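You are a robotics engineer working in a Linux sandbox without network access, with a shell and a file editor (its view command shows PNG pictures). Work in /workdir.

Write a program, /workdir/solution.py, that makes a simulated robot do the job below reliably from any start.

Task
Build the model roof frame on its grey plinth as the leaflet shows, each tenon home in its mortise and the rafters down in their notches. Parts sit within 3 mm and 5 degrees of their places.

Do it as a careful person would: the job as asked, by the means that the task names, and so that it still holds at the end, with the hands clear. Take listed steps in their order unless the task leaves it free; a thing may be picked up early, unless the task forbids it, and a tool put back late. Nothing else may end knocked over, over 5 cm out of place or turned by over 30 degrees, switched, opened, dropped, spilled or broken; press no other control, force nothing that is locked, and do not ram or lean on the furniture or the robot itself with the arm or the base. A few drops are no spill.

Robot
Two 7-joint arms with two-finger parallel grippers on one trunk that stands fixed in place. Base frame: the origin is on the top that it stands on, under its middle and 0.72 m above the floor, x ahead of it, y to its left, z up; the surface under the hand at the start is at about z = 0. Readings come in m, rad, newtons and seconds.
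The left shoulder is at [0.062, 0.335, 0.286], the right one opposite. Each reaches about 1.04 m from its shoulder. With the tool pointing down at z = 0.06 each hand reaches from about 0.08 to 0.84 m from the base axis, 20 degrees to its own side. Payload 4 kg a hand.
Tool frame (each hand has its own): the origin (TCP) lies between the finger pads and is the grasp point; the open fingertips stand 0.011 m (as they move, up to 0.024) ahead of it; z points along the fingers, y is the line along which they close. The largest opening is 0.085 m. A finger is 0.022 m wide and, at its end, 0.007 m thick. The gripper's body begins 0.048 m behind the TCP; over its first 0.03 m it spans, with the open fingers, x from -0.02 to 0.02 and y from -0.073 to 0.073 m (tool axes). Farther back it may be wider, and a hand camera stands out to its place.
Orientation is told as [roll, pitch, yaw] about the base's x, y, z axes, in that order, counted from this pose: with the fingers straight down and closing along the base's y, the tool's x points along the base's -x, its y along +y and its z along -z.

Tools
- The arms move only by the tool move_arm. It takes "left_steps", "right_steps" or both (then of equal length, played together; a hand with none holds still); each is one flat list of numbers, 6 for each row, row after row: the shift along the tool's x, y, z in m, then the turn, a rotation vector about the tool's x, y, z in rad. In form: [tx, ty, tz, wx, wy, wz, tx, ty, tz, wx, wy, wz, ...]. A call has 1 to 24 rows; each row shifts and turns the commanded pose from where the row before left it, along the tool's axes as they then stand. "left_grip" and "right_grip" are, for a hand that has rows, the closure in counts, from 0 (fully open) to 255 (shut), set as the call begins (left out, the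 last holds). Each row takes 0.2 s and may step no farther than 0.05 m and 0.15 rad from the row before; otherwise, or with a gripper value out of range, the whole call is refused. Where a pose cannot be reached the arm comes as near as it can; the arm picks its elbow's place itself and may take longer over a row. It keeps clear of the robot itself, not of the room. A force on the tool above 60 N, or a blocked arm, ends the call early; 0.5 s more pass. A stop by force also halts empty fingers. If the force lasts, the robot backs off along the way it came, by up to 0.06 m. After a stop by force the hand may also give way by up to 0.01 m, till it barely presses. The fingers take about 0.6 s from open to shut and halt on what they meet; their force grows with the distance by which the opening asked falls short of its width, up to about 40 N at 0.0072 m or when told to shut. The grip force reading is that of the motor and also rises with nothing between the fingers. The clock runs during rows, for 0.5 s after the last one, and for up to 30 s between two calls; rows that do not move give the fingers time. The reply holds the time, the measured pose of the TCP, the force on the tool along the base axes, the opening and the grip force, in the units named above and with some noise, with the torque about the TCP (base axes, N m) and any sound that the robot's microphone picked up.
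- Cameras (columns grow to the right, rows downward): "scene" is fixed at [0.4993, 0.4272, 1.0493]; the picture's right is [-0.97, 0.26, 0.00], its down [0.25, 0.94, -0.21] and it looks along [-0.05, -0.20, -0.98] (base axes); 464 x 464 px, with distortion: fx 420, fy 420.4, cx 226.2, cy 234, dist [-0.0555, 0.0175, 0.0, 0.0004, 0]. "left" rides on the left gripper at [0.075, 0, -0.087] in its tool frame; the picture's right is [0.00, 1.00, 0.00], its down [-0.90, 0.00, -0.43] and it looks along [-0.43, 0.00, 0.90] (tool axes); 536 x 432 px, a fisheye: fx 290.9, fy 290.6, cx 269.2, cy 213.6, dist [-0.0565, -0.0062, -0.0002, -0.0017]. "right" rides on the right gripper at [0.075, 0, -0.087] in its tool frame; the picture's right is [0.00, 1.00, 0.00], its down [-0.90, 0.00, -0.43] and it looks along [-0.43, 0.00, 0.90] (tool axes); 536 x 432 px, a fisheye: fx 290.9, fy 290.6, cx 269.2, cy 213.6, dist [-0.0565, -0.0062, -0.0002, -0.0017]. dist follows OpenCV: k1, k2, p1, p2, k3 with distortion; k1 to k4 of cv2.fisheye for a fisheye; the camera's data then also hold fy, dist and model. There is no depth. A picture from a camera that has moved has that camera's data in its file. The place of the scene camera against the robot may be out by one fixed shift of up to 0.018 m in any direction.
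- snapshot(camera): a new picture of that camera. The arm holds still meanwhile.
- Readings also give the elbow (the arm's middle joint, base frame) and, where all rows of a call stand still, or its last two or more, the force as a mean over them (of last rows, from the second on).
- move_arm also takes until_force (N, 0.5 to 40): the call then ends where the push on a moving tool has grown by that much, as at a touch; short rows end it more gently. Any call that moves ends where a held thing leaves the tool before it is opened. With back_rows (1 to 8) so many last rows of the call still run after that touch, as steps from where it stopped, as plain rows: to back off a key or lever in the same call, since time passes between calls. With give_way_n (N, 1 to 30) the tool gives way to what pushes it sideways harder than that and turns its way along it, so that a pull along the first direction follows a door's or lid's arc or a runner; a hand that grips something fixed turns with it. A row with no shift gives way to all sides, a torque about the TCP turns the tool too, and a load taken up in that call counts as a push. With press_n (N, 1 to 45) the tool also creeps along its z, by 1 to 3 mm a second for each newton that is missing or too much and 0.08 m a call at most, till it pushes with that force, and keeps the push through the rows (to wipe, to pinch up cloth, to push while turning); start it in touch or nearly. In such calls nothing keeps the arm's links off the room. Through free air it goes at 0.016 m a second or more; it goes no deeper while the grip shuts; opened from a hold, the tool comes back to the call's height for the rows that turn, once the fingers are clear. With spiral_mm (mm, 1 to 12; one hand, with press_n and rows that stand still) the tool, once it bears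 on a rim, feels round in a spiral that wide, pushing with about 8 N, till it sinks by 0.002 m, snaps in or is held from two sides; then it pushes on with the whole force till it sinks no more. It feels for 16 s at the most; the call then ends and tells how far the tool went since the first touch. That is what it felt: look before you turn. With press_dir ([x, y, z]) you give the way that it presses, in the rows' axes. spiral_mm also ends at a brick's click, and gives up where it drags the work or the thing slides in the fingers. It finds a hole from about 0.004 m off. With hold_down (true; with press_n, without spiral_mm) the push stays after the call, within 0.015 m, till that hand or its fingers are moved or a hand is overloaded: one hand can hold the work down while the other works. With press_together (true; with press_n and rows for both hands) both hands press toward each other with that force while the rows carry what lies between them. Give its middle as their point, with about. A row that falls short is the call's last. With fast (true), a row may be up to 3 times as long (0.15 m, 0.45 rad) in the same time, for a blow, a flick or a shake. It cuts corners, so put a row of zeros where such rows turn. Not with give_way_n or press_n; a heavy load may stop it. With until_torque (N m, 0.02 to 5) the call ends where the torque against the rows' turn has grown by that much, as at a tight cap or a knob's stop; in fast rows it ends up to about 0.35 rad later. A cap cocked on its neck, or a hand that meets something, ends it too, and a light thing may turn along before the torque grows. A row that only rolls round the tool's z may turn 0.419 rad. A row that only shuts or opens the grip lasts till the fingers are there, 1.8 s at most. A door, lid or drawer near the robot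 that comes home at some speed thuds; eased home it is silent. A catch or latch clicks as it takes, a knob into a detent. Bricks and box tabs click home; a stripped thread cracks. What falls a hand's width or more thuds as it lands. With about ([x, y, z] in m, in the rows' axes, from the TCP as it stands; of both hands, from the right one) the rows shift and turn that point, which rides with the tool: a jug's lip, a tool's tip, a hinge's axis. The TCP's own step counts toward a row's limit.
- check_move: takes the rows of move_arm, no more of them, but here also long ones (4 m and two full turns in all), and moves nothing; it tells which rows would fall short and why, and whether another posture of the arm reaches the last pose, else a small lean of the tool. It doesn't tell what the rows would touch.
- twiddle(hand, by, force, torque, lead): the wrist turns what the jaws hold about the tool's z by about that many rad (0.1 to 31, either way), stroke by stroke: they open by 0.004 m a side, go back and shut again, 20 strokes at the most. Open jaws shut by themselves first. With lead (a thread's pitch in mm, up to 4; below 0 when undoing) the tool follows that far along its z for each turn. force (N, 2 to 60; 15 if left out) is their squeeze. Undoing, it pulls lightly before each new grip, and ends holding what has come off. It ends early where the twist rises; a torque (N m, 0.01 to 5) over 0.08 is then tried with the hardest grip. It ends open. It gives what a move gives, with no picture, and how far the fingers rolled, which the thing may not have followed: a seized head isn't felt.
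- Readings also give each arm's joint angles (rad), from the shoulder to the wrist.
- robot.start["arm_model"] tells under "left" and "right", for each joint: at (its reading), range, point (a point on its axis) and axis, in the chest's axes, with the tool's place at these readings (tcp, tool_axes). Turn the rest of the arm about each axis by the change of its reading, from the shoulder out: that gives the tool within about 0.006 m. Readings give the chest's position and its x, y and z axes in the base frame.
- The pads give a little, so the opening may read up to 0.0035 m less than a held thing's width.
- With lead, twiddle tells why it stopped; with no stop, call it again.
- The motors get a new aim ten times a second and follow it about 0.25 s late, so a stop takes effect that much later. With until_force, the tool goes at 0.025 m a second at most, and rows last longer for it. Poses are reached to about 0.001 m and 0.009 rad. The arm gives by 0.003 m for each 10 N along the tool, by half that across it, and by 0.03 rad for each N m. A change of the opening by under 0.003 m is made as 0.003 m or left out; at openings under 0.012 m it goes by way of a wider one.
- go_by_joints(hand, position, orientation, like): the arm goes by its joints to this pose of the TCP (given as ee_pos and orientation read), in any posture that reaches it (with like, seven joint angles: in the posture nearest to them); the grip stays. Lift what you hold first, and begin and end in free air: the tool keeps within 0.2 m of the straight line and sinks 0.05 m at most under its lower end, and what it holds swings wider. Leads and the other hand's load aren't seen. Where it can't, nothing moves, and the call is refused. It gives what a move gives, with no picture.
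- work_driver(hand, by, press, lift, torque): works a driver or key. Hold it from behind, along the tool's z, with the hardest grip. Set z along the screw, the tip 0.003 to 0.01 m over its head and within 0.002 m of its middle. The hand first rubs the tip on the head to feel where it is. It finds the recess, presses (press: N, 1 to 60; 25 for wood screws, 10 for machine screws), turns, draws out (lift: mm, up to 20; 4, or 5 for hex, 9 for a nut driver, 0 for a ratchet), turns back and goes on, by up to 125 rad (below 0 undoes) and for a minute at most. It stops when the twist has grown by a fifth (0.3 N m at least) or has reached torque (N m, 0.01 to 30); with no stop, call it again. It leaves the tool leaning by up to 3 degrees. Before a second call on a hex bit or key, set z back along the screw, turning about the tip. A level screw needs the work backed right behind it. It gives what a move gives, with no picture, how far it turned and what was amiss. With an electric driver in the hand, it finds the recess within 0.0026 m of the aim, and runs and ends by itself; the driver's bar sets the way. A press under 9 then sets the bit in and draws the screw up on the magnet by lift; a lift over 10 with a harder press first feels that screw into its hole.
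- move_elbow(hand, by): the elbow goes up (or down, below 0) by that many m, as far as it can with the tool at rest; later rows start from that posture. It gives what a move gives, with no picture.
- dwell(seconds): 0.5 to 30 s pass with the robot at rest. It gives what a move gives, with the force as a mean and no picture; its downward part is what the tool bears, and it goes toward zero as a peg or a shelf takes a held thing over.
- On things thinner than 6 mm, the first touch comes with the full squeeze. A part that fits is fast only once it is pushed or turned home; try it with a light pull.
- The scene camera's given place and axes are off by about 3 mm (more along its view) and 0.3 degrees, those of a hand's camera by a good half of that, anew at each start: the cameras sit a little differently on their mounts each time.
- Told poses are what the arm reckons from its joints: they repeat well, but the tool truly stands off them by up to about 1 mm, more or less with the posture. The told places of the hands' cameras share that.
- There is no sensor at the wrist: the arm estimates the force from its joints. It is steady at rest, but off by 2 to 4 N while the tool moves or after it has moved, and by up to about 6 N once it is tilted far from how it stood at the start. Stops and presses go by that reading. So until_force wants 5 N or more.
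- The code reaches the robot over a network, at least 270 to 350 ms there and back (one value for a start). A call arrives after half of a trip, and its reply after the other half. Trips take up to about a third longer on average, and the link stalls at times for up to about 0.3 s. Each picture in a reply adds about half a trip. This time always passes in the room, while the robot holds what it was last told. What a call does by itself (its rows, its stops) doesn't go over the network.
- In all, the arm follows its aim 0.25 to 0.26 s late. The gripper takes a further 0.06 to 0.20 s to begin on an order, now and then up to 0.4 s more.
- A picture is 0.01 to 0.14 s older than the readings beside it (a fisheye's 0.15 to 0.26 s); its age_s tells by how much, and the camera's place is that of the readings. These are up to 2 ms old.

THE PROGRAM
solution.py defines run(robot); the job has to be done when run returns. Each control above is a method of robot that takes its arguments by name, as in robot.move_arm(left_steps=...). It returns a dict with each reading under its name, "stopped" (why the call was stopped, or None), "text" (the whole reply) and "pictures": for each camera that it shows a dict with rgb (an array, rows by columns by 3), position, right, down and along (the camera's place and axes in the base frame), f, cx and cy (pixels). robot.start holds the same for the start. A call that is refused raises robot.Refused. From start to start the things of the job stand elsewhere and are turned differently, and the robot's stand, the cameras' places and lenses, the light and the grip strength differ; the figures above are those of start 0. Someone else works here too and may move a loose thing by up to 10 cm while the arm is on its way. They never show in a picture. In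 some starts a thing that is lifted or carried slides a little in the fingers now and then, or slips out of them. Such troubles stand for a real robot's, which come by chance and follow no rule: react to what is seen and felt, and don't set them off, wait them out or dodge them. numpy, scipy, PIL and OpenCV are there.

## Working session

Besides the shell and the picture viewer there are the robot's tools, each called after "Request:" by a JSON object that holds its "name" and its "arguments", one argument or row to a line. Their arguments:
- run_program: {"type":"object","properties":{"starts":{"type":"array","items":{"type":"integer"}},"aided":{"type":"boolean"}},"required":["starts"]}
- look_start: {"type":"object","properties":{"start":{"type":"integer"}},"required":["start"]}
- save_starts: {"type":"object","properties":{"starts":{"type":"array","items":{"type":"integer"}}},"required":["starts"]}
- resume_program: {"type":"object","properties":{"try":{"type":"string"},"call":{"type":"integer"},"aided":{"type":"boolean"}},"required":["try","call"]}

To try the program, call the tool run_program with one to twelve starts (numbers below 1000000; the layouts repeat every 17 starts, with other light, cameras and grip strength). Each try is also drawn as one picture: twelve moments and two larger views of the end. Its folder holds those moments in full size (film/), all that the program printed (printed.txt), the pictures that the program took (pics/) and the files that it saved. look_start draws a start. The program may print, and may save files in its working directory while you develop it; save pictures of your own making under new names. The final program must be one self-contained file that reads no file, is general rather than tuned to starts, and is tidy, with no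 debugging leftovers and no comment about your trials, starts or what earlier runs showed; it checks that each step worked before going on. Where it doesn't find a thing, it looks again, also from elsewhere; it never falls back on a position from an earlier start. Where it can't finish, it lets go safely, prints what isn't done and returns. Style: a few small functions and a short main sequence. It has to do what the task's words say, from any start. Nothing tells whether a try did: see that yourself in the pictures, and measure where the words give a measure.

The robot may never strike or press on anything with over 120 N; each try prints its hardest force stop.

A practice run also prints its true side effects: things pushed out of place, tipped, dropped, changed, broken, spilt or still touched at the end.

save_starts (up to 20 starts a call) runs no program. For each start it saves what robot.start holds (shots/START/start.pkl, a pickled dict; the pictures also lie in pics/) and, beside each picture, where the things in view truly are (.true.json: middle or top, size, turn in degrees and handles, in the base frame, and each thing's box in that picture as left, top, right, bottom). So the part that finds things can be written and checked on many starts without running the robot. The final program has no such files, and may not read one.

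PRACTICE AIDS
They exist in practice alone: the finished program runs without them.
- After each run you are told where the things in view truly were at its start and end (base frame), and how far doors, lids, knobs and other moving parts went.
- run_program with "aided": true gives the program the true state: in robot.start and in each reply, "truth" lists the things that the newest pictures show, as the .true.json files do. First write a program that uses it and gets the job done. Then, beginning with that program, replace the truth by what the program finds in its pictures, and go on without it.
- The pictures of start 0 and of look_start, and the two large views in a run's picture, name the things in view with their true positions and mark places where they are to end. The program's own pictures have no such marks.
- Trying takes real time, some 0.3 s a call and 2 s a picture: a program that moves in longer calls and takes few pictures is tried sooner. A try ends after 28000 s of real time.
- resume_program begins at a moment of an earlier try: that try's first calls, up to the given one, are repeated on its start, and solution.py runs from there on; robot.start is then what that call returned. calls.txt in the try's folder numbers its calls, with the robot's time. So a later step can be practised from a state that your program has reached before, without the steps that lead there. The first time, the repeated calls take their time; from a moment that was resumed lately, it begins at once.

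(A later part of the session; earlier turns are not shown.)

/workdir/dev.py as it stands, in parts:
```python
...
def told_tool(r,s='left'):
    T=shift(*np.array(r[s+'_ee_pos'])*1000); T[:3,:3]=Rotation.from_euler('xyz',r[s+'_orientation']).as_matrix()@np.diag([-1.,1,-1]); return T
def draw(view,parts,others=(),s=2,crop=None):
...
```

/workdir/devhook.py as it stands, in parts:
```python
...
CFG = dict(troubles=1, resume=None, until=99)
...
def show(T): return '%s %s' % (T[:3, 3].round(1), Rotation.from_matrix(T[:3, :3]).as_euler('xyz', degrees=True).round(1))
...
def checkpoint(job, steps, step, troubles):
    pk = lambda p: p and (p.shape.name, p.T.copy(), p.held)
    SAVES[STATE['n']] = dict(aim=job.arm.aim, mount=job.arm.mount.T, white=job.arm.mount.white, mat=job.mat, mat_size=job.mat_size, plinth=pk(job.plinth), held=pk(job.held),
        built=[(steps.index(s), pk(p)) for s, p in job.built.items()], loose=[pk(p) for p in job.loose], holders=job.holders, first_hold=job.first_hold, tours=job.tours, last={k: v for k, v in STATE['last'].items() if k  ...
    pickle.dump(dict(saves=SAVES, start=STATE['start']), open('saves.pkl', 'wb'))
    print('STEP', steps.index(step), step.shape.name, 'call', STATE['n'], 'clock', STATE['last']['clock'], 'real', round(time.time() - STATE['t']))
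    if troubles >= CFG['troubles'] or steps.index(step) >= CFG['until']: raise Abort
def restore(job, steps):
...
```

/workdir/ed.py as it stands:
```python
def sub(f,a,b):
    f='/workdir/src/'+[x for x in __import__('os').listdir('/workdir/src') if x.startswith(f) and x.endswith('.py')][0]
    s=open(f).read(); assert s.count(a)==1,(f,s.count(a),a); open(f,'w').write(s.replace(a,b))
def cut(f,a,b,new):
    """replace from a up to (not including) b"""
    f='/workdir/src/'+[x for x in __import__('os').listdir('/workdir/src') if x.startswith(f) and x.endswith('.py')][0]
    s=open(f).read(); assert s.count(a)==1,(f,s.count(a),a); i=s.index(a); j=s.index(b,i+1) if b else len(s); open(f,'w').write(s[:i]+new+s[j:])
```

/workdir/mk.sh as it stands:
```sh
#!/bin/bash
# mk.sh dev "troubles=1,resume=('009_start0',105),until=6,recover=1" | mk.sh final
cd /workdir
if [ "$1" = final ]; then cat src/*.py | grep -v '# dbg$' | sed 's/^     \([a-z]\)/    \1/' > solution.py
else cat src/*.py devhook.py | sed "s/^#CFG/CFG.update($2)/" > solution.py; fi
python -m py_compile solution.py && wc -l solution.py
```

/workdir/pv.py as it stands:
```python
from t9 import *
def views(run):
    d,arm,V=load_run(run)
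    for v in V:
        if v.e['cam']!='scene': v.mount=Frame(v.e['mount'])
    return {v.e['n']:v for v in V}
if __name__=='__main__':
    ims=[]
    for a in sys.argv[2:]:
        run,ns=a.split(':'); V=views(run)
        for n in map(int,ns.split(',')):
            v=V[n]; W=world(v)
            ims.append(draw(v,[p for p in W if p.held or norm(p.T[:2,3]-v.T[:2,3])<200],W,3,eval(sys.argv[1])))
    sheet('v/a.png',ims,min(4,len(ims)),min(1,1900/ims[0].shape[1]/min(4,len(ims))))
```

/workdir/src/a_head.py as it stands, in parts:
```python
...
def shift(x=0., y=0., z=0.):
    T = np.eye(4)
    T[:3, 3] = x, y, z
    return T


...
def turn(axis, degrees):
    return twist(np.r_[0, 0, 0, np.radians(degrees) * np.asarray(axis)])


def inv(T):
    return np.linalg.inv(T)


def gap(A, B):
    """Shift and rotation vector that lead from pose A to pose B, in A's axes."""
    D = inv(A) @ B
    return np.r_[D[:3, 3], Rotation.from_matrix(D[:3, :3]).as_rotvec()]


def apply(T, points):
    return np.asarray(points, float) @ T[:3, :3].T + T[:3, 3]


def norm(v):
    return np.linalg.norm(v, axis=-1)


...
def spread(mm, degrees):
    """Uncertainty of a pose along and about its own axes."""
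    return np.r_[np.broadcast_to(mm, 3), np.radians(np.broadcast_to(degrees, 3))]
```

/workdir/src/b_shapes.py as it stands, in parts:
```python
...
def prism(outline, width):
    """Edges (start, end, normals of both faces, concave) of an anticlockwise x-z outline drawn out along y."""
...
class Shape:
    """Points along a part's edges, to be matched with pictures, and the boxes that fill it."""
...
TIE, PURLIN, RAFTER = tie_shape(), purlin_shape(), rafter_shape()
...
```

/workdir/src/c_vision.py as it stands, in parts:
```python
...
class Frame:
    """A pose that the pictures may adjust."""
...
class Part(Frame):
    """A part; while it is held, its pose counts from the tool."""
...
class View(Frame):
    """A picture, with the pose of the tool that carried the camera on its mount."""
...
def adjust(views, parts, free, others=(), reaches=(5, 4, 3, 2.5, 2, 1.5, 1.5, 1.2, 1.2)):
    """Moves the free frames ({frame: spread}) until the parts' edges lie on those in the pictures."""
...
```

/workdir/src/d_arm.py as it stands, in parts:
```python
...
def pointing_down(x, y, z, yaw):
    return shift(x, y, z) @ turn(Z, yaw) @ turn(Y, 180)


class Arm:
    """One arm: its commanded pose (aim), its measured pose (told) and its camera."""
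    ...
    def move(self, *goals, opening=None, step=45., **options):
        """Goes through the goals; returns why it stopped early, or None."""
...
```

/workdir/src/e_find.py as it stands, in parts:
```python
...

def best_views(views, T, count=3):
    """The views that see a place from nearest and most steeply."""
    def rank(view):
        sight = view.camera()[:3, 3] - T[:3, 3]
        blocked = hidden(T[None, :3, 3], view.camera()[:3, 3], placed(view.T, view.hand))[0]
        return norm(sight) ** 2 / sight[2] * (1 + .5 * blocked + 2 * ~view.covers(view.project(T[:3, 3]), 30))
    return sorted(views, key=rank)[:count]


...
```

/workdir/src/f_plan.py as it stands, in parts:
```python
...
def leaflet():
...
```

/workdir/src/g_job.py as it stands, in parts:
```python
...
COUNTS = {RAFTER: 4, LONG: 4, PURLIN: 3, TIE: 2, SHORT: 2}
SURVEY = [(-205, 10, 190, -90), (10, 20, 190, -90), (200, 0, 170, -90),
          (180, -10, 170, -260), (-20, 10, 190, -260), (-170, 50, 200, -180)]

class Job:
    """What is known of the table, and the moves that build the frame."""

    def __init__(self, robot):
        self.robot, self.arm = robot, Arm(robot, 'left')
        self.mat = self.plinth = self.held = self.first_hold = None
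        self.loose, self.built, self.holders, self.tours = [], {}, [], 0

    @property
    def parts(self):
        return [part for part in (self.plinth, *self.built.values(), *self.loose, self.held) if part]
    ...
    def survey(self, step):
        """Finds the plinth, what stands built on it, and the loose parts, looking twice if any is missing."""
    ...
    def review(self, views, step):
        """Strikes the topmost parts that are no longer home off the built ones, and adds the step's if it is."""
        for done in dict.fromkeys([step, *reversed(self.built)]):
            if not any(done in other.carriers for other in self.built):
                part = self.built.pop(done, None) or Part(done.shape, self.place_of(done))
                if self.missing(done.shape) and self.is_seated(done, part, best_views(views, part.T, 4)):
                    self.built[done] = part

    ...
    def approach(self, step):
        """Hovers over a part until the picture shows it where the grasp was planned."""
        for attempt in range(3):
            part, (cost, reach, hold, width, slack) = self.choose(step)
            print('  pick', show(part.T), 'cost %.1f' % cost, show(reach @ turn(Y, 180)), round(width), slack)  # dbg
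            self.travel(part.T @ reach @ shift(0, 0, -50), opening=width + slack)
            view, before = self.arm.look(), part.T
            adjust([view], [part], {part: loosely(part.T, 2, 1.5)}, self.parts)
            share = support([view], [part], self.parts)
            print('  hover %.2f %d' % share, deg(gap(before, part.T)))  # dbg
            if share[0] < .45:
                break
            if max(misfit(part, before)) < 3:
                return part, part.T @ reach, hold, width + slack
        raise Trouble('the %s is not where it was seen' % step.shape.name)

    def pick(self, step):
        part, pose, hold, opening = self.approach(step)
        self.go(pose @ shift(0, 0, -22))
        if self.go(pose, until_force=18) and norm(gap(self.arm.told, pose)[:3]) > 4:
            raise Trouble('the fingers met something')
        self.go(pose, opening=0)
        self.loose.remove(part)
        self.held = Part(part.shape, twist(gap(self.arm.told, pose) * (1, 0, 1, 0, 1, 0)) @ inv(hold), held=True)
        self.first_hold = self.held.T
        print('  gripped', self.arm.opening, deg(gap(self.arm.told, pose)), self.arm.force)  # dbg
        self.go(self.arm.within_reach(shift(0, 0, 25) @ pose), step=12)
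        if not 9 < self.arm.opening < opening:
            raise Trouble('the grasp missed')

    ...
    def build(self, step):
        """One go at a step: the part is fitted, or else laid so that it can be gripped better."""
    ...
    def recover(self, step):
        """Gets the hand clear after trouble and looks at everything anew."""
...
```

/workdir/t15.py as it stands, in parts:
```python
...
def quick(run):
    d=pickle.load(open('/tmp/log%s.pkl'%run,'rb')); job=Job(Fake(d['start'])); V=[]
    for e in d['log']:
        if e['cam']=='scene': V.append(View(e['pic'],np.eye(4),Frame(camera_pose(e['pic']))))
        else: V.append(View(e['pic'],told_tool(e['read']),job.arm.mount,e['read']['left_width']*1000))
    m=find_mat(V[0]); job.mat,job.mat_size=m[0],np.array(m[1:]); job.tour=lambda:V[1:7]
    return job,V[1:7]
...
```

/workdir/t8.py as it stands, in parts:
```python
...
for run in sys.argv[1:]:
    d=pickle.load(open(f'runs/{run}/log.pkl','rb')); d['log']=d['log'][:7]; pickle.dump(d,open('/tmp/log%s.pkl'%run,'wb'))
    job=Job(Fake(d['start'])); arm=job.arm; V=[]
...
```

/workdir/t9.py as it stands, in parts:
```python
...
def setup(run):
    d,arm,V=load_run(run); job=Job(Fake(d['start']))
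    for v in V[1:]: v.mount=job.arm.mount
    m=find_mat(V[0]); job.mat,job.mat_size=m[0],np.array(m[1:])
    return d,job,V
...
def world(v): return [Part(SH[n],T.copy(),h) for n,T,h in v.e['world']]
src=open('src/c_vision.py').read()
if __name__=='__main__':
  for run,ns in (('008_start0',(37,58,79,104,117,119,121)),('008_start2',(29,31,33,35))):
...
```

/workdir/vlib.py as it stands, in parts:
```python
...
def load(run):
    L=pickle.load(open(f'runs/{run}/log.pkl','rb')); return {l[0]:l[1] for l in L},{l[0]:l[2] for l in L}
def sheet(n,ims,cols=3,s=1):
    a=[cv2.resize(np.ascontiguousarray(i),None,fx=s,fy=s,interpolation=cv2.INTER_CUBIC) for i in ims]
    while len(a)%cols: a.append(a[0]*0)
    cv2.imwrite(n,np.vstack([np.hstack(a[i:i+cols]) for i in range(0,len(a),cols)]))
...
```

View /workdir/v/a.png

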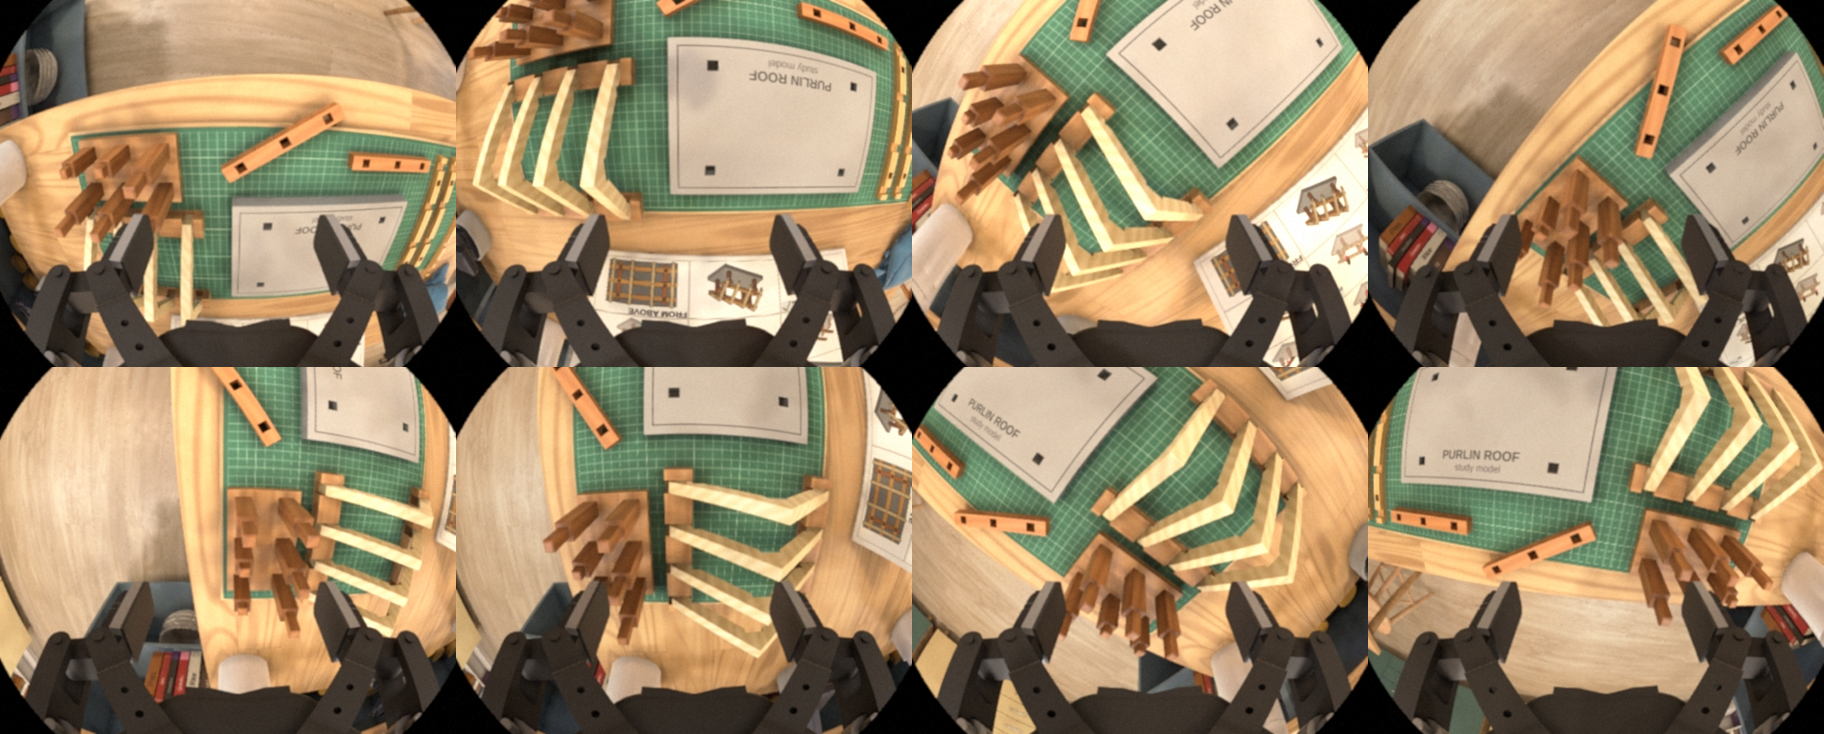

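```bash
cd /workdir && python - <<'E'
from ed import *
cut('g','SURVEY = [','\n\nclass Job','''SURVEY = [(-120, 125, 175, -90), (-205, 10, 190, -90), (10, 20, 190, -90), (200, 0, 170, -90),
          (180, -10, 170, -260), (-20, 10, 190, -260), (-170, 50, 200, -180), (-160, -40, 175, -135)]
''')
sub('e','def best_views(views, T, count=3):','def best_views(views, T):')
sub('e','key=rank)[:count]','key=rank)[:4]')
sub('g','best_views(views, part.T, 4)','best_views(views, part.T)')
sub('g','''        if not 9 < self.arm.opening < opening:
''','''        if abs(self.arm.opening - np.ptp(apply(inv(hold), part.shape.points)[:, 1])) > 2.7:
''')
sub('g','return part, part.T @ reach, hold, width + slack','return part, part.T @ reach, hold')
sub('g','part, pose, hold, opening = self.approach(step)','part, pose, hold = self.approach(step)')
E
cat > t16.py <<'E'
from t9 import *
import dev; dev.STATE={"n":0}
for run in ('012_start16','012_start2'):
    d,job,V=setup(run); vs=V[1:]; job.tour=lambda:[vs[i] for i in (6,0,1,2,3,4,5,8)]
    t=time.time(); job.survey(leaflet()[0]); print(time.time()-t,' '.join('%s%.2f'%(p.shape.name[0],p.value) for p in job.loose))
E
python t16.py | cut -c1-330
cat > src/h_main.py <<'E'
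def park(arm):
    """Takes the idle arm up and out of the way."""
    arm.move(shift(0, 0, 380 - arm.aim[2, 3]) @ arm.aim, pointing_down(330, -230, 400, -20))


def run(robot):
    job, steps = Job(robot), leaflet()
    surveyed = False
    troubles = 0  # dbg
    if restore(job, steps): surveyed = not CFG.get('recover')  # dbg
    else:  # dbg
     park(Arm(robot, 'right'))
    for attempt in range(60):
        step = next((step for step in steps if step not in job.built), None)
        try:
            if not surveyed:
                job.recover(step or steps[-1])
                surveyed = True
            elif step:
                checkpoint(job, steps, step, troubles)  # dbg
                job.build(step)
                surveyed = len(job.built) < len(steps)
            else:
                return print('The frame is built.')
        except Trouble as trouble:
            print('Trouble:', trouble)
            troubles += 1  # dbg
            checkpoint(job, steps, step or steps[-1], troubles)  # dbg
            surveyed = False
    print('Not done: the', step.shape.name, 'and what follows it')
E
./mk.sh dev "troubles=3"
```

```text
  seated long post 0.13 [ 0.46  0.24  0.22  0.99 -0.47  0.43]
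survey 0 0 r(386,147,66,t0) r(340,149,66,t0) r(293,152,66,t0) r(247,155,65,t0) l(371,277,66,t0) l(274,283,66,t0) l(322,280,66,t0) l(373,325,66,t0) n(776,177,17,t2) n(824,174,17,t1) n(921,139,16,t5) t(667,296,17,t0) t(507,326,16,t1) s(277,331,47,t1) s(325,328,47,t0)
18.982850551605225 r0.79 r0.79 r0.75 r0.66 l0.77 l0.75 l0.67 l0.67 n0.94 n0.85 n0.72 t0.95 t0.81 s0.74 s0.68
  seated long post 0.17 [ 0.58 -0.03 -0.49 -0.01 -1.63  0.28]
survey 0 0 r(333,170,66,t0) r(287,171,67,t0) r(240,173,66,t0) r(194,174,66,t0) l(266,301,66,t0) l(315,347,66,t0) l(314,299,66,t0) l(218,302,66,t0) n(703,159,17,t0) n(818,208,17,t0) n(770,209,17,t0) t(610,326,17,t1) t(428,332,16,t0) s(219,350,47,t0) s(267,349,47,t1)
19.48493456840515 r0.80 r0.78 r0.71 r0.71 l0.70 l0.70 l0.69 l0.69 n0.95 n0.87 n0.84 t0.92 t0.91 s0.72 s0.64
1282 solution.py
```

Request:
{"name": "run_program", "arguments": {
  "starts": [22,26],
  "aided": true
}}

```text
start 22: the program ran to its end; ended at 569 s after 340 calls; force stops 0; side effects: none; picture: runs/013_start22/film.png
truly, at the start (base frame, m): model plinth middle [0.557, 0.184, 0.02], turned 177.0 degrees; long model post middle [0.358, 0.296, 0.067], turned 177.0 degrees; long model post middle [0.31, 0.298, 0.067], turned 177.0 degrees; long model post middle [0.262, 0.3, 0.067], turned 177.0 degrees; long model post middle [0.36, 0.344, 0.067], turned 177.0 degrees; model tie beam middle [0.654, 0.317, 0.017], turned -93.0 degrees; short model post middle [0.312, 0.346, 0.048], turned 177.0 degrees; model tie beam middle [0.472, 0.326, 0.017], turned -93.0 degrees; short model post middle [0.264, 0.348, 0.048], turned 177.0 degrees; notched model beam middle [0.763, 0.199, 0.017], turned -93.0 degrees; notched model beam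 middle [0.811, 0.197, 0.017], turned -93.0 degrees; notched model beam middle [0.887, 0.236, 0.017], turned 103.0 degrees; model rafter pair middle [0.374, 0.166, 0.067], turned 177.0 degrees; model rafter pair middle [0.328, 0.168, 0.067], turned 177.0 degrees; model rafter pair middle [0.282, 0.17, 0.067], turned 177.0 degrees; model rafter pair middle [0.236, 0.173, 0.067], turned 177.0 degrees
truly, at the end (base frame, m): model plinth middle [0.557, 0.184, 0.02], turned 177.0 degrees; long model post middle [0.645, 0.235, 0.076], turned 177.0 degrees; long model post middle [0.476, 0.244, 0.076], turned 177.0 degrees; long model post middle [0.47, 0.134, 0.076], turned 177.0 degrees; long model post middle [0.64, 0.125, 0.076], turned 177.0 degrees; model tie beam middle [0.473, 0.189, 0.109], turned 177.0 degrees; short model post middle [0.643, 0.18, 0.143], turned 177.0 degrees; model tie beam middle [0.643, 0.181, 0.109], turned 177.0 degrees; short model post middle [0.473, 0.189, 0.143], turned 177.0 degrees; notched model beam middle [0.555, 0.13, 0.125], turned -3.0 degrees; notched model beam middle [0.56, 0.24, 0.125], turned -3.0 degrees; notched model beam middle [0.558, 0.185, 0.177], turned 177.0 degrees; model rafter pair middle [0.669, 0.179, 0.151], turned 177.0 degrees; model rafter pair middle [0.598, 0.183, 0.151], turned -3.0 degrees; model rafter pair middle [0.518, 0.187, 0.151], turned -3.0 degrees; model rafter pair middle [0.446, 0.191, 0.151], turned -3.0 degrees
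The frame is built.
real 1481 cpu 88 calls 340 pics 135

start 26: the program ran to its end; ended at 639 s after 369 calls; force stops 0; side effects: none; picture: runs/013_start26/film.png
truly, at the start (base frame, m): model plinth middle [0.567, 0.173, 0.02], turned 176.0 degrees; long model post middle [0.369, 0.288, 0.067], turned 176.0 degrees; long model post middle [0.322, 0.292, 0.067], turned 176.0 degrees; long model post middle [0.274, 0.295, 0.067], turned 176.0 degrees; long model post middle [0.373, 0.336, 0.067], turned 176.0 degrees; model tie beam middle [0.666, 0.303, 0.017], turned -94.0 degrees; short model post middle [0.325, 0.34, 0.048], turned 176.0 degrees; model tie beam middle [0.485, 0.316, 0.017], turned -94.0 degrees; short model post middle [0.277, 0.343, 0.048], turned 176.0 degrees; notched model beam middle [0.773, 0.183, 0.017], turned -94.0 degrees; notched model beam middle [0.821, 0.18, 0.017], turned -94.0 degrees; notched model beam middle [0.869, 0.177, 0.017], turned -94.0 degrees; model rafter pair middle [0.383, 0.158, 0.067], turned 176.0 degrees; model rafter pair middle [0.337, 0.161, 0.067], turned 176.0 degrees; model rafter pair middle [0.291, 0.165, 0.067], turned 176.0 degrees; model rafter pair middle [0.246, 0.168, 0.067], turned 176.0 degrees
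truly, at the end (base frame, m): model plinth middle [0.567, 0.173, 0.02], turned 176.0 degrees; long model post middle [0.656, 0.222, 0.076], turned 176.0 degrees; long model post middle [0.486, 0.234, 0.076], turned 176.0 degrees; long model post middle [0.478, 0.124, 0.076], turned 176.0 degrees; long model post middle [0.647, 0.113, 0.076], turned 176.0 degrees; model tie beam middle [0.482, 0.179, 0.109], turned 176.0 degrees; short model post middle [0.651, 0.167, 0.143], turned 176.0 degrees; model tie beam middle [0.652, 0.167, 0.109], turned 176.0 degrees; short model post middle [0.482, 0.179, 0.143], turned 176.0 degrees; notched model beam middle [0.562, 0.118, 0.125], turned -4.0 degrees; notched model beam middle [0.571, 0.228, 0.125], turned -4.0 degrees; notched model beam middle [0.567, 0.173, 0.177], turned -4.0 degrees; model rafter pair middle [0.678, 0.165, 0.151], turned -4.0 degrees; model rafter pair middle [0.606, 0.17, 0.151], turned 176.0 degrees; model rafter pair middle [0.527, 0.176, 0.151], turned 176.0 degrees; model rafter pair middle [0.455, 0.181, 0.151], turned 176.0 degrees
Trouble: the rafter pair is not seated
Trouble: the rafter pair is not seated
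The frame is built.
real 1530 cpu 98 calls 369 pics 149
```

```bash
cd /workdir && cp solution.py keep_013.py
awk '/STEP 10/{f=1} f' runs/013_start26/debug.txt | cut -c1-200; echo; grep -h 'feel\|!!\|Trouble' runs/013_start22/debug.txt | cut -c1-160; grep -h STEP runs/013_start22/debug.txt | awk '{printf "%s:%s ", $2, $(NF-4)}'
```

```text
STEP 10 notched beam call 210 clock 345.6 real 763
  pick [869.3 176.9  17.1] [-0.1  0.  85.9] cost 27.4 [-0.   7.2 22.2] [-18.  -0.   0.] 22 12
  hover 0.91 281 [-0.27  0.96  0.87 -0.19 -0.2   0.11]
  gripped 18.9 [ 0.4   0.27  1.26  0.16 -0.03 -0.19] [1.8 1.  1.8]
  destination 0.0 [566.6 173.  177. ] [ -0.1   0.  175.9] hold [ 0.4 -0.1 24.7] [-0.   0.  -0.1]
    feel 219 [0.69 0.69 0.66 0.61] [ 0.06  0.38 -0.02  0.11  0.01 -0.11]
    feel 221 [0.69 0.69 0.67 0.64] [-0.03  0.16  0.08  0.05  0.05 -0.1 ]
  mouths [ 0.36 -0.13  0.92 -0.86]
    223 [-0.3  -0.71 13.58 -0.87  1.34 13.65] F [ 0.3  0.8 -0.2] err [ 0.05 -0.18  0.2 ] view [-0.09  0.09  0.18] 0.91
    feel 225 [0.87 0.6  0.59 0.87] [-1.41  0.01  0.64  0.04  3.86 -0.07]
    225 [ 0.15 -0.21  1.12 -0.46  0.1  -2.7 ] F [0.7 0.1 1.4] err [ 0.12 -0.05  0.27] view [0.55 0.15 0.12] 0.92
    227 [-0.26 -0.32 -4.33 -0.83  0.05 -6.66] F [ 1.1 -0.2  0.4] err [0.17 0.14 0.22] view [0.37 0.12 0.01] 0.92
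    229 [  0.38   0.25 -11.02  -0.18   0.47 -11.44] F [ 0.7 -0.3  5.5] err [ 0.7  -0.17 -3.09] view [ 0.02 -0.13  0.32] 0.91
  seated notched beam 0.96 [-0.91  0.73  0.55 -0.16 -0.17 -0.08]
STEP 11 rafter pair call 232 clock 388.5 real 890
  pick [382.6 158.   66.9] [ 0.1 -0.2 85.8] cost 2.0 [-4.2  0.  62.6] [  0. -10.   0.] 12 12
  hover 0.97 96 [ 0.5   0.02 -0.95 -0.16  0.52 -0.01]
  gripped 11.9 [ 0.35 -0.27  0.47  0.21 -0.14 -0.  ] [1.1 0.2 0.8]
    feel 239 [0.78 0.78 0.74 0.71] [ 0.34 -0.82  0.02 -0.53 -0.13  0.3 ]
  destination 4.2 [678.4 165.1 150.5] [  0.    0.1 -94.1] hold [-4.2 -0.8 63.1] [  0.6 -10.   -0.3]
    feel 242 [0.86 0.68 0.59 0.63] [ 1.98  0.23 -1.36  0.15  0.02 -0.15]
  mouths [ 0.38 -0.76  0.57 -0.27  0.47 -0.9 ]
    246 [-0.32  0.9  14.74 -0.22  0.41 14.58 -0.29  1.12 14.66] F [ 0.1  0.8 -1.6] err [ 0.31  0.09 -0.47] view [-0.51 -0.04  0.01] 0.85
    248 [-0.16 -0.9  -5.1   0.23 -1.39 -5.16  0.05 -0.73 -5.13] F [ 0.  -0.2 -0.6] err [ 0.09 -0.03 -0.04] view [-1.25  0.03  0.9 ] 0.68
    250 [-0.2   0.28 -7.17  0.08 -0.21 -7.57 -0.07  0.61 -7.37] F [0.3 0.1 0.1] err [-0.2  -0.1  -0.14] view [-0.56  0.13  0.38] 0.62
  seated rafter pair 1.00 [ 0.81  0.15 -2.49 -0.04  0.4  -0.43]
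Trouble: the rafter pair is not seated
STEP 11 rafter pair call 253 clock 426.2 real 1011
  seated rafter pair 0.83 [ 0.72  0.25 -0.2  -0.09 -0.25 -0.51]
survey 271 12 r(336,161,66,t0) r(290,164,67,t0) r(245,168,67,t0)
STEP 12 rafter pair call 271 clock 457.2 real 1058
  pick [336.8 161.4  66.8] [ 0.1 -0.2 85.8] cost 0.0 [-0.  0. 63.] [ 0. -0.  0.] 12 12
  hover 0.99 90 [ 0.25  0.04 -1.16 -0.2   0.29  0.  ]
  gripped 11.9 [ 0.39  0.09  0.14  0.05 -0.22  0.08] [0.  0.3 1.1]
    feel 278 [0.85 0.52 0.48 0.85] [ 2.52 -0.77 -1.1  -0.34 -0.13  0.  ]
  destination 0.0 [606.6 170.8 150.9] [-0.1  0.  85.9] hold [-2.1 -0.8 64.2] [ 0.3  0.1 -0. ]
    feel 280 [0.64 0.24 0.22 0.55] [ 0.04  0.22  4.11  0.16 -5.16 -0.28]
    feel 282 [0.84 0.72 0.18 0.67] [ 2.09  0.05 -1.62  0.04 -2.55 -0.21]
  mouths [-0.28  0.39  0.22  0.1  -0.    0.65]
    284 [-0.19  1.1  12.86 -0.99  1.39 13.23 -0.88  0.67 13.05] F [1.5 0.6 1.1] err [-0.03  0.54  0.43] view [-1.04 -0.02  0.45] 0.75
    feel 286 [0.89 0.89 0.21 0.58] [-0.66  0.13 -0.19  0.06  0.39  0.06]
    286 [-0.37  1.1  -4.99 -0.18  1.38 -3.47 -0.17  0.12 -4.24] F [0.6 1.6 4.2] err [-0.4   0.7  -0.47] view [-1.11 -0.5   0.51] 0.53
    feel 288 [0.7  0.7  0.27 0.66] [-0.06  0.07 -0.02  0.01  0.11  0.12]
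    288 [-0.17  0.78 -6.59 -0.4   1.07 -5.85 -0.25  0.17 -6.22] F [-0.3  1.3  5.7] err [-0.25 -0.07 -1.18] view [-1.23 -0.15 -0.06] 0.65
  seated rafter pair 0.97 [ 0.92  0.37 -1.81 -0.05  0.26  0.17]
STEP 13 rafter pair call 291 clock 496.1 real 1194
  pick [290.9 164.8  67. ] [ 0.1 -0.4 85.5] cost 0.0 [-0.  0. 63.] [ 0. -0.  0.] 12 12
  hover 0.99 90 [ 0.25  0.48 -1.01 -0.21  0.5   0.37]
  gripped 11.9 [-0.5   0.42  0.27  0.    0.09 -0.18] [0.8 0.2 0.6]
    feel 298 [0.84 0.54 0.5  0.83] [ 1.86 -0.8  -1.11 -0.54 -0.22 -0.08]
  destination 0.0 [526.8 176.5 150.8] [-0.1  0.  85.9] hold [-2.4 -0.8 64.4] [ 0.5 -0.3  0.1]
    feel 300 [0.82 0.22 0.19 0.56] [ 2.19  0.11  2.44  0.21 -7.11 -0.09]
  mouths [-0.35  0.62 -0.26  0.29 -0.16  1.18]
    304 [ 0.    1.41 13.17  0.1   1.74 13.84  0.18  0.53 13.5 ] F [1.3 0.9 0.5] err [-0.07 -0.03  0.1 ] view [-1.44 -0.04  0.51] 0.75
    306 [ 0.22 -0.05 -4.88  0.09  0.27 -4.35  0.03 -0.87 -4.62] F [0.8 0.3 1.9] err [-0.07  0.01 -0.16] view [-0.99  0.05  0.65] 0.42
    feel 308 [0.85 0.64 0.29 0.59] [ 1.08  0.18 -2.19  0.11  0.73 -0.07]
    308 [ 0.43  2.94 -9.01  0.46  3.26 -7.51  0.5   1.66 -8.27] F [0.7 0.3 4. ] err [ 0.25 -0.36 -0.79] view [-1.68  0.21  0.2 ] 0.66
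  seated rafter pair 0.94 [ 2.61 -0.16 -3.96 -0.04 -0.28 -0.13]
Trouble: the rafter pair is not seated
STEP 13 rafter pair call 311 clock 526.6 real 1319
  elbow 24.485100638136714 [ 50.  24.  67.  97. -23.  74. -65.]
  elbow 8.68510063813676 [ 38.  19.  46.  96. -14.  71. -75.] [ 0.4   0.74 -0.1   0.04 -0.    0.15]
  seated rafter pair 0.80 [-1.41 -0.67  0.76 -0.18 -0.22 -0.12]
  seated rafter pair 0.85 [-1.42  0.26  0.1  -0.02  0.05 -0.27]
  seated rafter pair 0.87 [-0.93  0.14  0.37 -0.08 -0.2  -0.48]
survey 330 14 r(245,167,67,t1)
STEP 14 rafter pair call 330 clock 562.4 real 1371
  pick [245.7 167.7  68. ] [ 0.2  0.6 86.5] cost 0.0 [-0.  0. 63.] [ 0. -0.  0.] 12 12
  hover 0.92 90 [-0.64  0.78 -0.89 -0.36  0.11 -0.61]
  gripped 11.9 [-0.61  0.33 -0.29  0.07 -0.23 -0.29] [0.6 0.1 0.6]
    feel 337 [0.87 0.52 0.48 0.87] [ 2.38 -0.78 -1.8  -0.41  0.32  0.15]
  destination 0.0 [455.1 181.2 150.7] [ 0.  -0.1 86. ] hold [-3.  -0.8 64.5] [ 0.4  0.5 -0.2]
    feel 339 [0.81 0.27 0.25 0.63] [ 1.9   0.09  2.46  0.02 -8.61 -0.23]
  mouths [-0.67 -0.52  0.13 -0.43 -0.32 -0.21]
    343 [ 0.65  1.22 13.9   0.13  1.13 14.23  0.44  0.75 14.07] F [ 0.5  0.4 -0.2] err [-0.83  0.16  0.04] view [ 0.89 -0.45 -0.07] 0.81
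    345 [-0.36  1.05 -4.77  0.29  0.94 -3.86 -0.29  0.3  -4.32] F [0.6 0.1 2.1] err [-0.14  0.36 -0.27] view [ 0.57 -0.66  0.1 ] 0.76
    347 [ 0.45 -0.52 -5.14  0.23 -0.62 -5.43  0.31 -0.7  -5.29] F [ 0.2 -1.1  4.3] err [ 0.07 -0.16 -1.55] view [ 0.37 -0.81 -0.35] 0.84
  seated rafter pair 0.93 [-0.51  0.07 -0.43 -0.22  0.4  -0.18]
  elbow 66.30526244771602 [ 46.  37.  83.  94. -36.  83. -45.]
  elbow 7.305262447716018 [ 25.  20.  40.  93. -13.  72. -69.] [-0.14  0.63  0.47 -0.    0.19  0.16]
  seated rafter pair 0.87 [-0.68  0.34  0.41 -0.17 -0.14 -0.25]
  seated rafter pair 0.89 [-1.07  1.06  0.86 -0.26 -0.04 -0.44]
  seated rafter pair 0.79 [-1.03  0.64  1.05 -0.08 -0.05 -0.27]
  seated rafter pair 0.78 [-0.96  0.25  1.03 -0.18 -0.   -0.34]
survey 369 15 
The frame is built.

    feel 27 [0.87 0.87 0.83 0.79] [ 0.27 -0.49  0.2  -0.59 -0.06  0.  ]
    feel 33 [0.92 0.9  0.66 0.92] [-0.61  0.01  1.15  0.09  0.11  0.07]
    feel 43 [0.89 0.83 0.79 0.74] [ 0.67 -0.43  1.18 -0.36 -0.57 -0.01]
    feel 77 [0.83 0.83 0.79 0.78] [ 0.36 -0.45  0.12 -0.52 -0.34  0.18]
    feel 79 [0.86 0.83 0.78 0.86] [ 2.18  0.   -1.55  0.07 -0.77 -0.08]
    feel 81 [0.89 0.88 0.82 0.81] [-0.18  0.09  0.18  0.19  0.92 -0.06]
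    feel 185 [0.91 0.88 0.84 0.81] [-1.28  0.04  0.19  0.09  1.49  0.07]
    feel 197 [0.86 0.84 0.8  0.86] [ 1.39 -0.41 -0.62 -0.14 -1.2   0.03]
    feel 199 [0.85 0.78 0.85 0.74] [-1.31  0.07  0.76  0.09  1.36 -0.13]
    feel 203 [0.73 0.66 0.62 0.73] [ 0.74 -0.03  0.    0.05 -0.97 -0.03]
    feel 215 [0.97 0.97 0.93 0.86] [ 0.64 -0.17  0.44  0.04 -0.97 -0.18]
    feel 217 [0.88 0.84 0.8  0.87] [-0.81  0.29  1.43  0.01  0.82  0.  ]
    feel 241 [0.92 0.92 0.5  0.61] [ 0.72 -0.07  0.18 -0.05 -0.42  0.03]
    feel 260 [0.79 0.28 0.21 0.4 ] [  4.59   0.09  -3.47  -0.14 -15.1   -0.17]
    feel 279 [0.89 0.58 0.54 0.89] [ 2.03 -0.33  0.05  0.04 -0.41  0.02]
    feel 282 [0.81 0.31 0.3  0.64] [ 3.57 -0.03  1.19 -0.26 -9.84  0.01]
    feel 306 [0.86 0.34 0.3  0.67] [  3.13   0.32   2.08   0.44 -10.82   0.04]
    feel 308 [0.89 0.83 0.27 0.6 ] [ 1.96 -0.11 -1.97 -0.1  -3.66  0.1 ]
    feel 310 [0.69 0.65 0.31 0.57] [-1.74  0.13  3.    0.1   3.79 -0.05]
    feel 316 [0.83 0.76 0.28 0.67] [ 3.05 -0.14 -4.55 -0.1  -2.84  0.02]
    feel 318 [0.8  0.72 0.26 0.8 ] [ 4.38 -0.15 -2.77 -0.14 -2.91  0.01]
0:20 1:36 2:54 3:70 4:86 5:108 6:130 7:152 8:174 9:190 10:208 11:230 12:250 13:271 14:293 
```

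View /workdir/runs/013_start26/film.png

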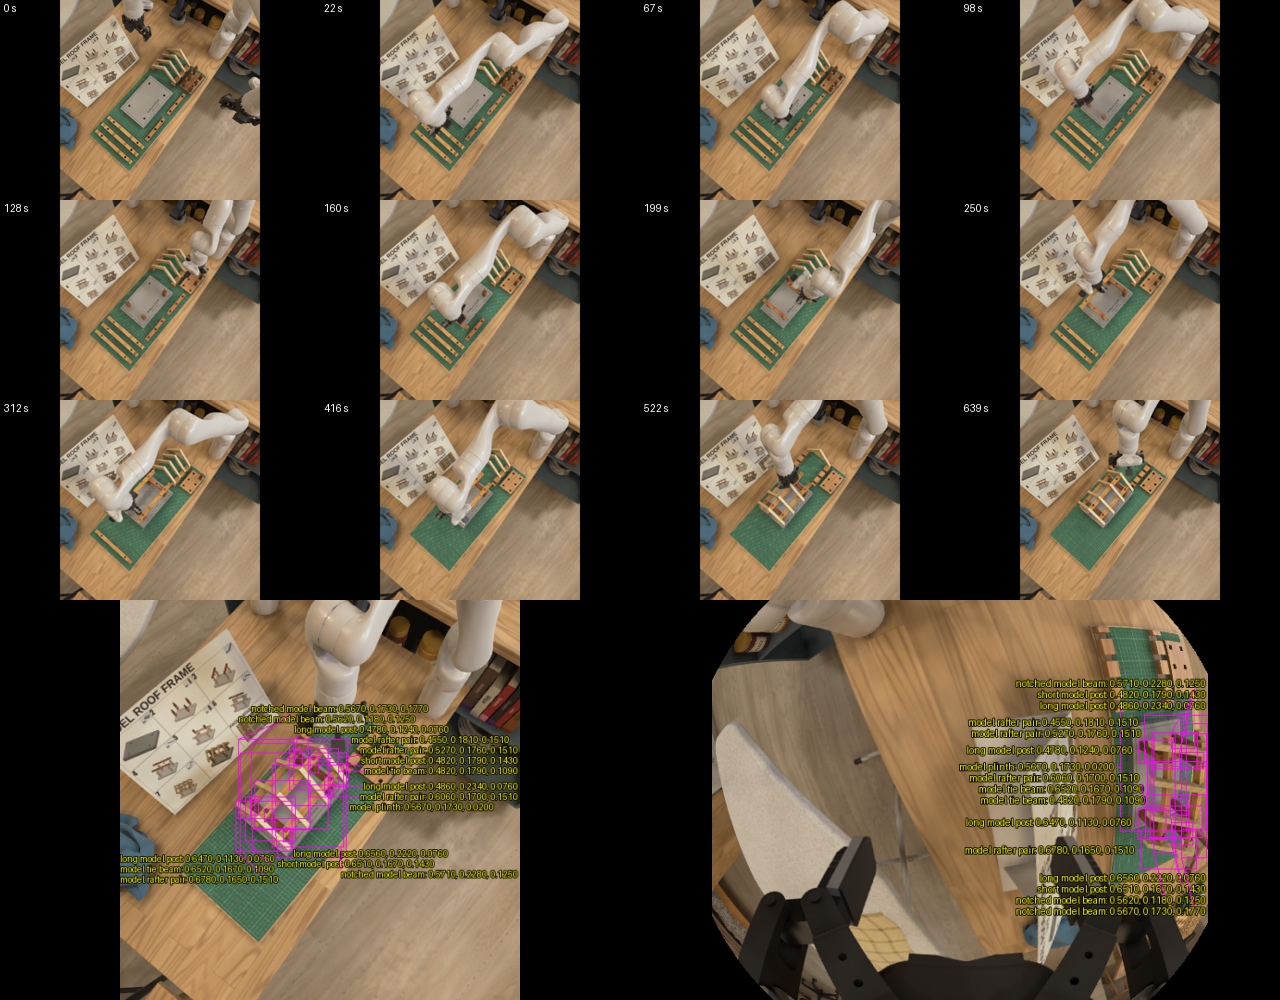

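```bash
cd /workdir && cat > pv2.py <<'E'
# overlay with the model as it stood after the picture was used (= world logged at the next picture)
from t9 import *
def entries(run): return {e['n']:e for e in pickle.load(open(f'runs/{run}/log.pkl','rb'))['log']}
def mkview(e):
    v=View(e['pic'],told_tool(e['read']),Frame(e['mount']),e['read']['left_width']*1000); v.e=e; return v
if __name__=='__main__':
    ims=[]; crop=eval(sys.argv[1])
    for a in sys.argv[2:]:
        run,ns=a.split(':'); E=entries(run); K=sorted(E)
        for n in map(int,ns.split(',')):
            v=mkview(E[n]); W=world(v); nxt=world(mkview(E[K[min(K.index(n)+1,len(K)-1)]]))
            if W[-1].held and nxt[-1].held: W[-1]=nxt[-1]
            im=draw(v,[p for p in W if p.held or norm(p.T[:2,3]-v.T[:2,3])<200],W,2,crop)
            cv2.putText(im,str(n),(5,25),0,.8,(255,255,255),2); ims.append(im)
    c=min(4 if crop else 3,len(ims)); sheet('v/a.png',ims,c,min(1,1900/ims[0].shape[1]/c))
E
python pv2.py "(130,0,410,432)" 013_start26:274,278,280,282,284,286,288,291 2>&1 | tail -3; python - <<'E'
from pv2 import *
E=entries('013_start26')
for n in sorted(E):
    if 270<n<312:
        e=E[n]; t=e['truth']; t=t if isinstance(t,list) else t.get('things',t)
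        print(n,show(told_tool(e['read'])@turn(Y,180)),[(np.array(x['centre'])*1000,x['tilt']) for x in t if 'rafter' in x['name'] and x['centre'][2]>.07])
E
```

```text
    v=mkview(E[n]); W=world(v); nxt=world(mkview(E[K[min(K.index(n)+1,len(K)-1)]]))
             ~^^^
KeyError: 274
271 [392.9 192.3 247.9] [  -0.23   -0.06 -139.06] [(array([678., 167., 151.]), 0)]
273 [336.8 160.8 179.9] [ 0.29 -0.17 86.12] [(array([678., 167., 151.]), 0)]
278 [337.2 161.2 153.8] [-0.17 -0.4  85.83] [(array([678., 167., 151.]), 0), (array([338., 161.,  92.]), 1)]
280 [645.5 211.1 246.1] [ 0.23  0.52 85.77] [(array([678., 167., 151.]), 0), (array([645., 202., 185.]), 12)]
282 [576.3 215.  245.2] [ 0.29  0.   86.17] [(array([678., 166., 151.]), 0), (array([575., 206., 185.]), 13)]
284 [605.9 166.6 231.8] [ 0.   -7.79 86.4 ] [(array([678., 165., 151.]), 0), (array([606., 166., 171.]), 4)]
286 [606.2 166.2 214.8] [ 0.29 -8.02 85.94] [(array([678., 162., 151.]), 0), (array([606., 167., 153.]), 2)]
288 [606.4 166.5 212.3] [ 0.29 -7.56 85.89] [(array([678., 164., 151.]), 0), (array([606., 169., 151.]), 0)]
291 [605.8 163.4 266.6] [-0.   -7.22 86.  ] [(array([678., 164., 151.]), 0), (array([606., 169., 151.]), 0)]
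293 [290.2 163.9 180.3] [ 0.23 -0.57 85.6 ] [(array([678., 164., 151.]), 0), (array([606., 169., 151.]), 0)]
298 [290.6 165.2 154.2] [-0.11  0.11 85.6 ] [(array([678., 164., 151.]), 0), (array([606., 169., 151.]), 0), (array([291., 165.,  92.]), 1)]
300 [565.6 216.  246.6] [ 0.29 -0.   86.12] [(array([678., 164., 151.]), 0), (array([606., 170., 151.]), 0), (array([565., 207., 186.]), 13)]
302 [495.3 221.7 246.2] [ 0.4  -0.23 86.12] [(array([678., 164., 151.]), 0), (array([606., 170., 151.]), 0), (array([495., 213., 185.]), 13)]
304 [527.3 171.9 232.5] [ 0.57 -7.79 86.  ] [(array([678., 164., 151.]), 0), (array([606., 170., 151.]), 0), (array([527., 172., 171.]), 4)]
306 [527.  171.4 214.8] [ 0.4  -7.51 86.12] [(array([679., 165., 151.]), 0), (array([607., 169., 151.]), 0), (array([527., 173., 153.]), 2)]
308 [527.6 171.6 212.6] [ 0.4  -7.22 86.12] [(array([678., 164., 151.]), 0), (array([607., 169., 151.]), 0), (array([527., 174., 151.]), 1)]
311 [526.9 168.7 266. ] [ 0.29 -7.1  86.12] [(array([678., 164., 151.]), 0), (array([607., 169., 151.]), 0), (array([527., 175., 151.]), 0)]
```

```bash
cd /workdir && cat > t17.py <<'E'
from pv2 import *
import t10
half=[(9.8,28.4),(9.8,23),(56,-23.5),(65.3,-23.5),(65.3,-32.6),(84.2,-51.6),(84.2,-55.6),(88,-55.6),(88,-31.9)]
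def make(p): return Shape('r',prism(half+[(0,56)]+[(-x,z) for x,z in half[::-1]],p[0]),RAFTER.boxes)
for run in ('013_start26','013_start22'):
    E=entries(run); K=sorted(E)
    W=world(mkview(E[K[9]])); mount=Frame(E[K[9]]['mount'])
    hov=[n for n in K if n>225 and E[n]['cam']=='left' and not E[n]['world'][-1][2] and told_tool(E[n]['read'])[2,3]<185 and .02<E[n]['read']['left_width']<.03]
    for n in hov:
        vs=[mkview(E[k]) for k in K[1:9]]
        for v in vs: v.mount=mount
        v=mkview(E[n]); R=min([p for p in W if p.shape is RAFTER],key=lambda p:norm(p.T[:2,3]-v.T[:2,3])); 
        out=[]
        for w in (12,11.8,11.6,11.4):
            q=Part(make([w]),R.T.copy()); adjust([v],[q],{q:spread(3,2)},[]); out.append(gap(R.T,q.T)[:3])
        print(run,n,R.T[2,3].round(1),*out)
    # edge profile across the held rafter
    n=[k for k in K if E[k]['world'] and E[k]['world'][-1][2] and E[k]['world'][-1][0]=='rafter pair'][0]
    im=E[n]['pic']['rgb']; print(n,im[150,240:300,1]); 
E
sed -i 's/^V=views/if __name__=="__main__": V=views/' t10.py; python t17.py; python pv2.py "(130,0,410,432)" 013_start26:273,278,280,282,284,286,288,291
```

```text
013_start26 234 66.9 [ 2.36  0.01 -2.94] [ 0.53  0.02 -0.7 ] [-0.92  0.02  1.17] [-2.06  0.01  2.68]
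013_start26 273 67.0 [ 1.5  -0.03 -3.65] [ 0.5  -0.03 -1.54] [-0.53 -0.04  0.56] [-1.59 -0.06  2.72]
013_start26 293 66.9 [ 1.39  0.17 -2.93] [ 0.57  0.18 -1.11] [-0.21  0.2   0.68] [-1.18  0.21  2.69]
013_start26 332 66.7 [ 2.38 -0.65 -3.62] [ 1.57 -0.65 -1.7 ] [ 0.69 -0.66  0.31] [-0.2  -0.66  2.28]
239 [ 82  84  83  85  85  93 130 112  88  87  91  91  87  87 105 130 153 157 156 156 154 152 152 149 143 144 147 144 149 149 151 154 151 157 158 158 155 159 164 163 156  93
  86 105  78  75  75  76  79  77  78  80  80  83 101 125  89  84  85  84]
013_start22 232 67.1 [ 1.34 -0.16 -1.59] [-0.05 -0.16  0.22] [-1.47 -0.16  2.06] [-2.57 -0.16  3.53]
013_start22 252 67.2 [ 1.61 -0.38 -2.94] [ 0.8  -0.37 -1.07] [-0.09 -0.36  0.88] [-0.86 -0.35  2.56]
013_start22 274 67.2 [-0.26 -0.7  -1.43] [-1.1  -0.67  0.49] [-1.9  -0.66  2.3 ] [-2.7  -0.66  3.94]
013_start22 296 67.4 [ 1.74 -0.33 -3.49] [ 0.8  -0.33 -1.44] [-0.12 -0.32  0.56] [-1.07 -0.31  2.57]
237 [112 110 110 109 109 108 106 155 170 116 108 110 112 114 113 109 132 214 200 192 188 186 185 184 182 180 180 181 181 184 187 190 193 196 197 195 195 197 197 197 194 190
 155 123 147 127 118 118 118 119 117 118 116 117 119 122 132 121 114 114]
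```

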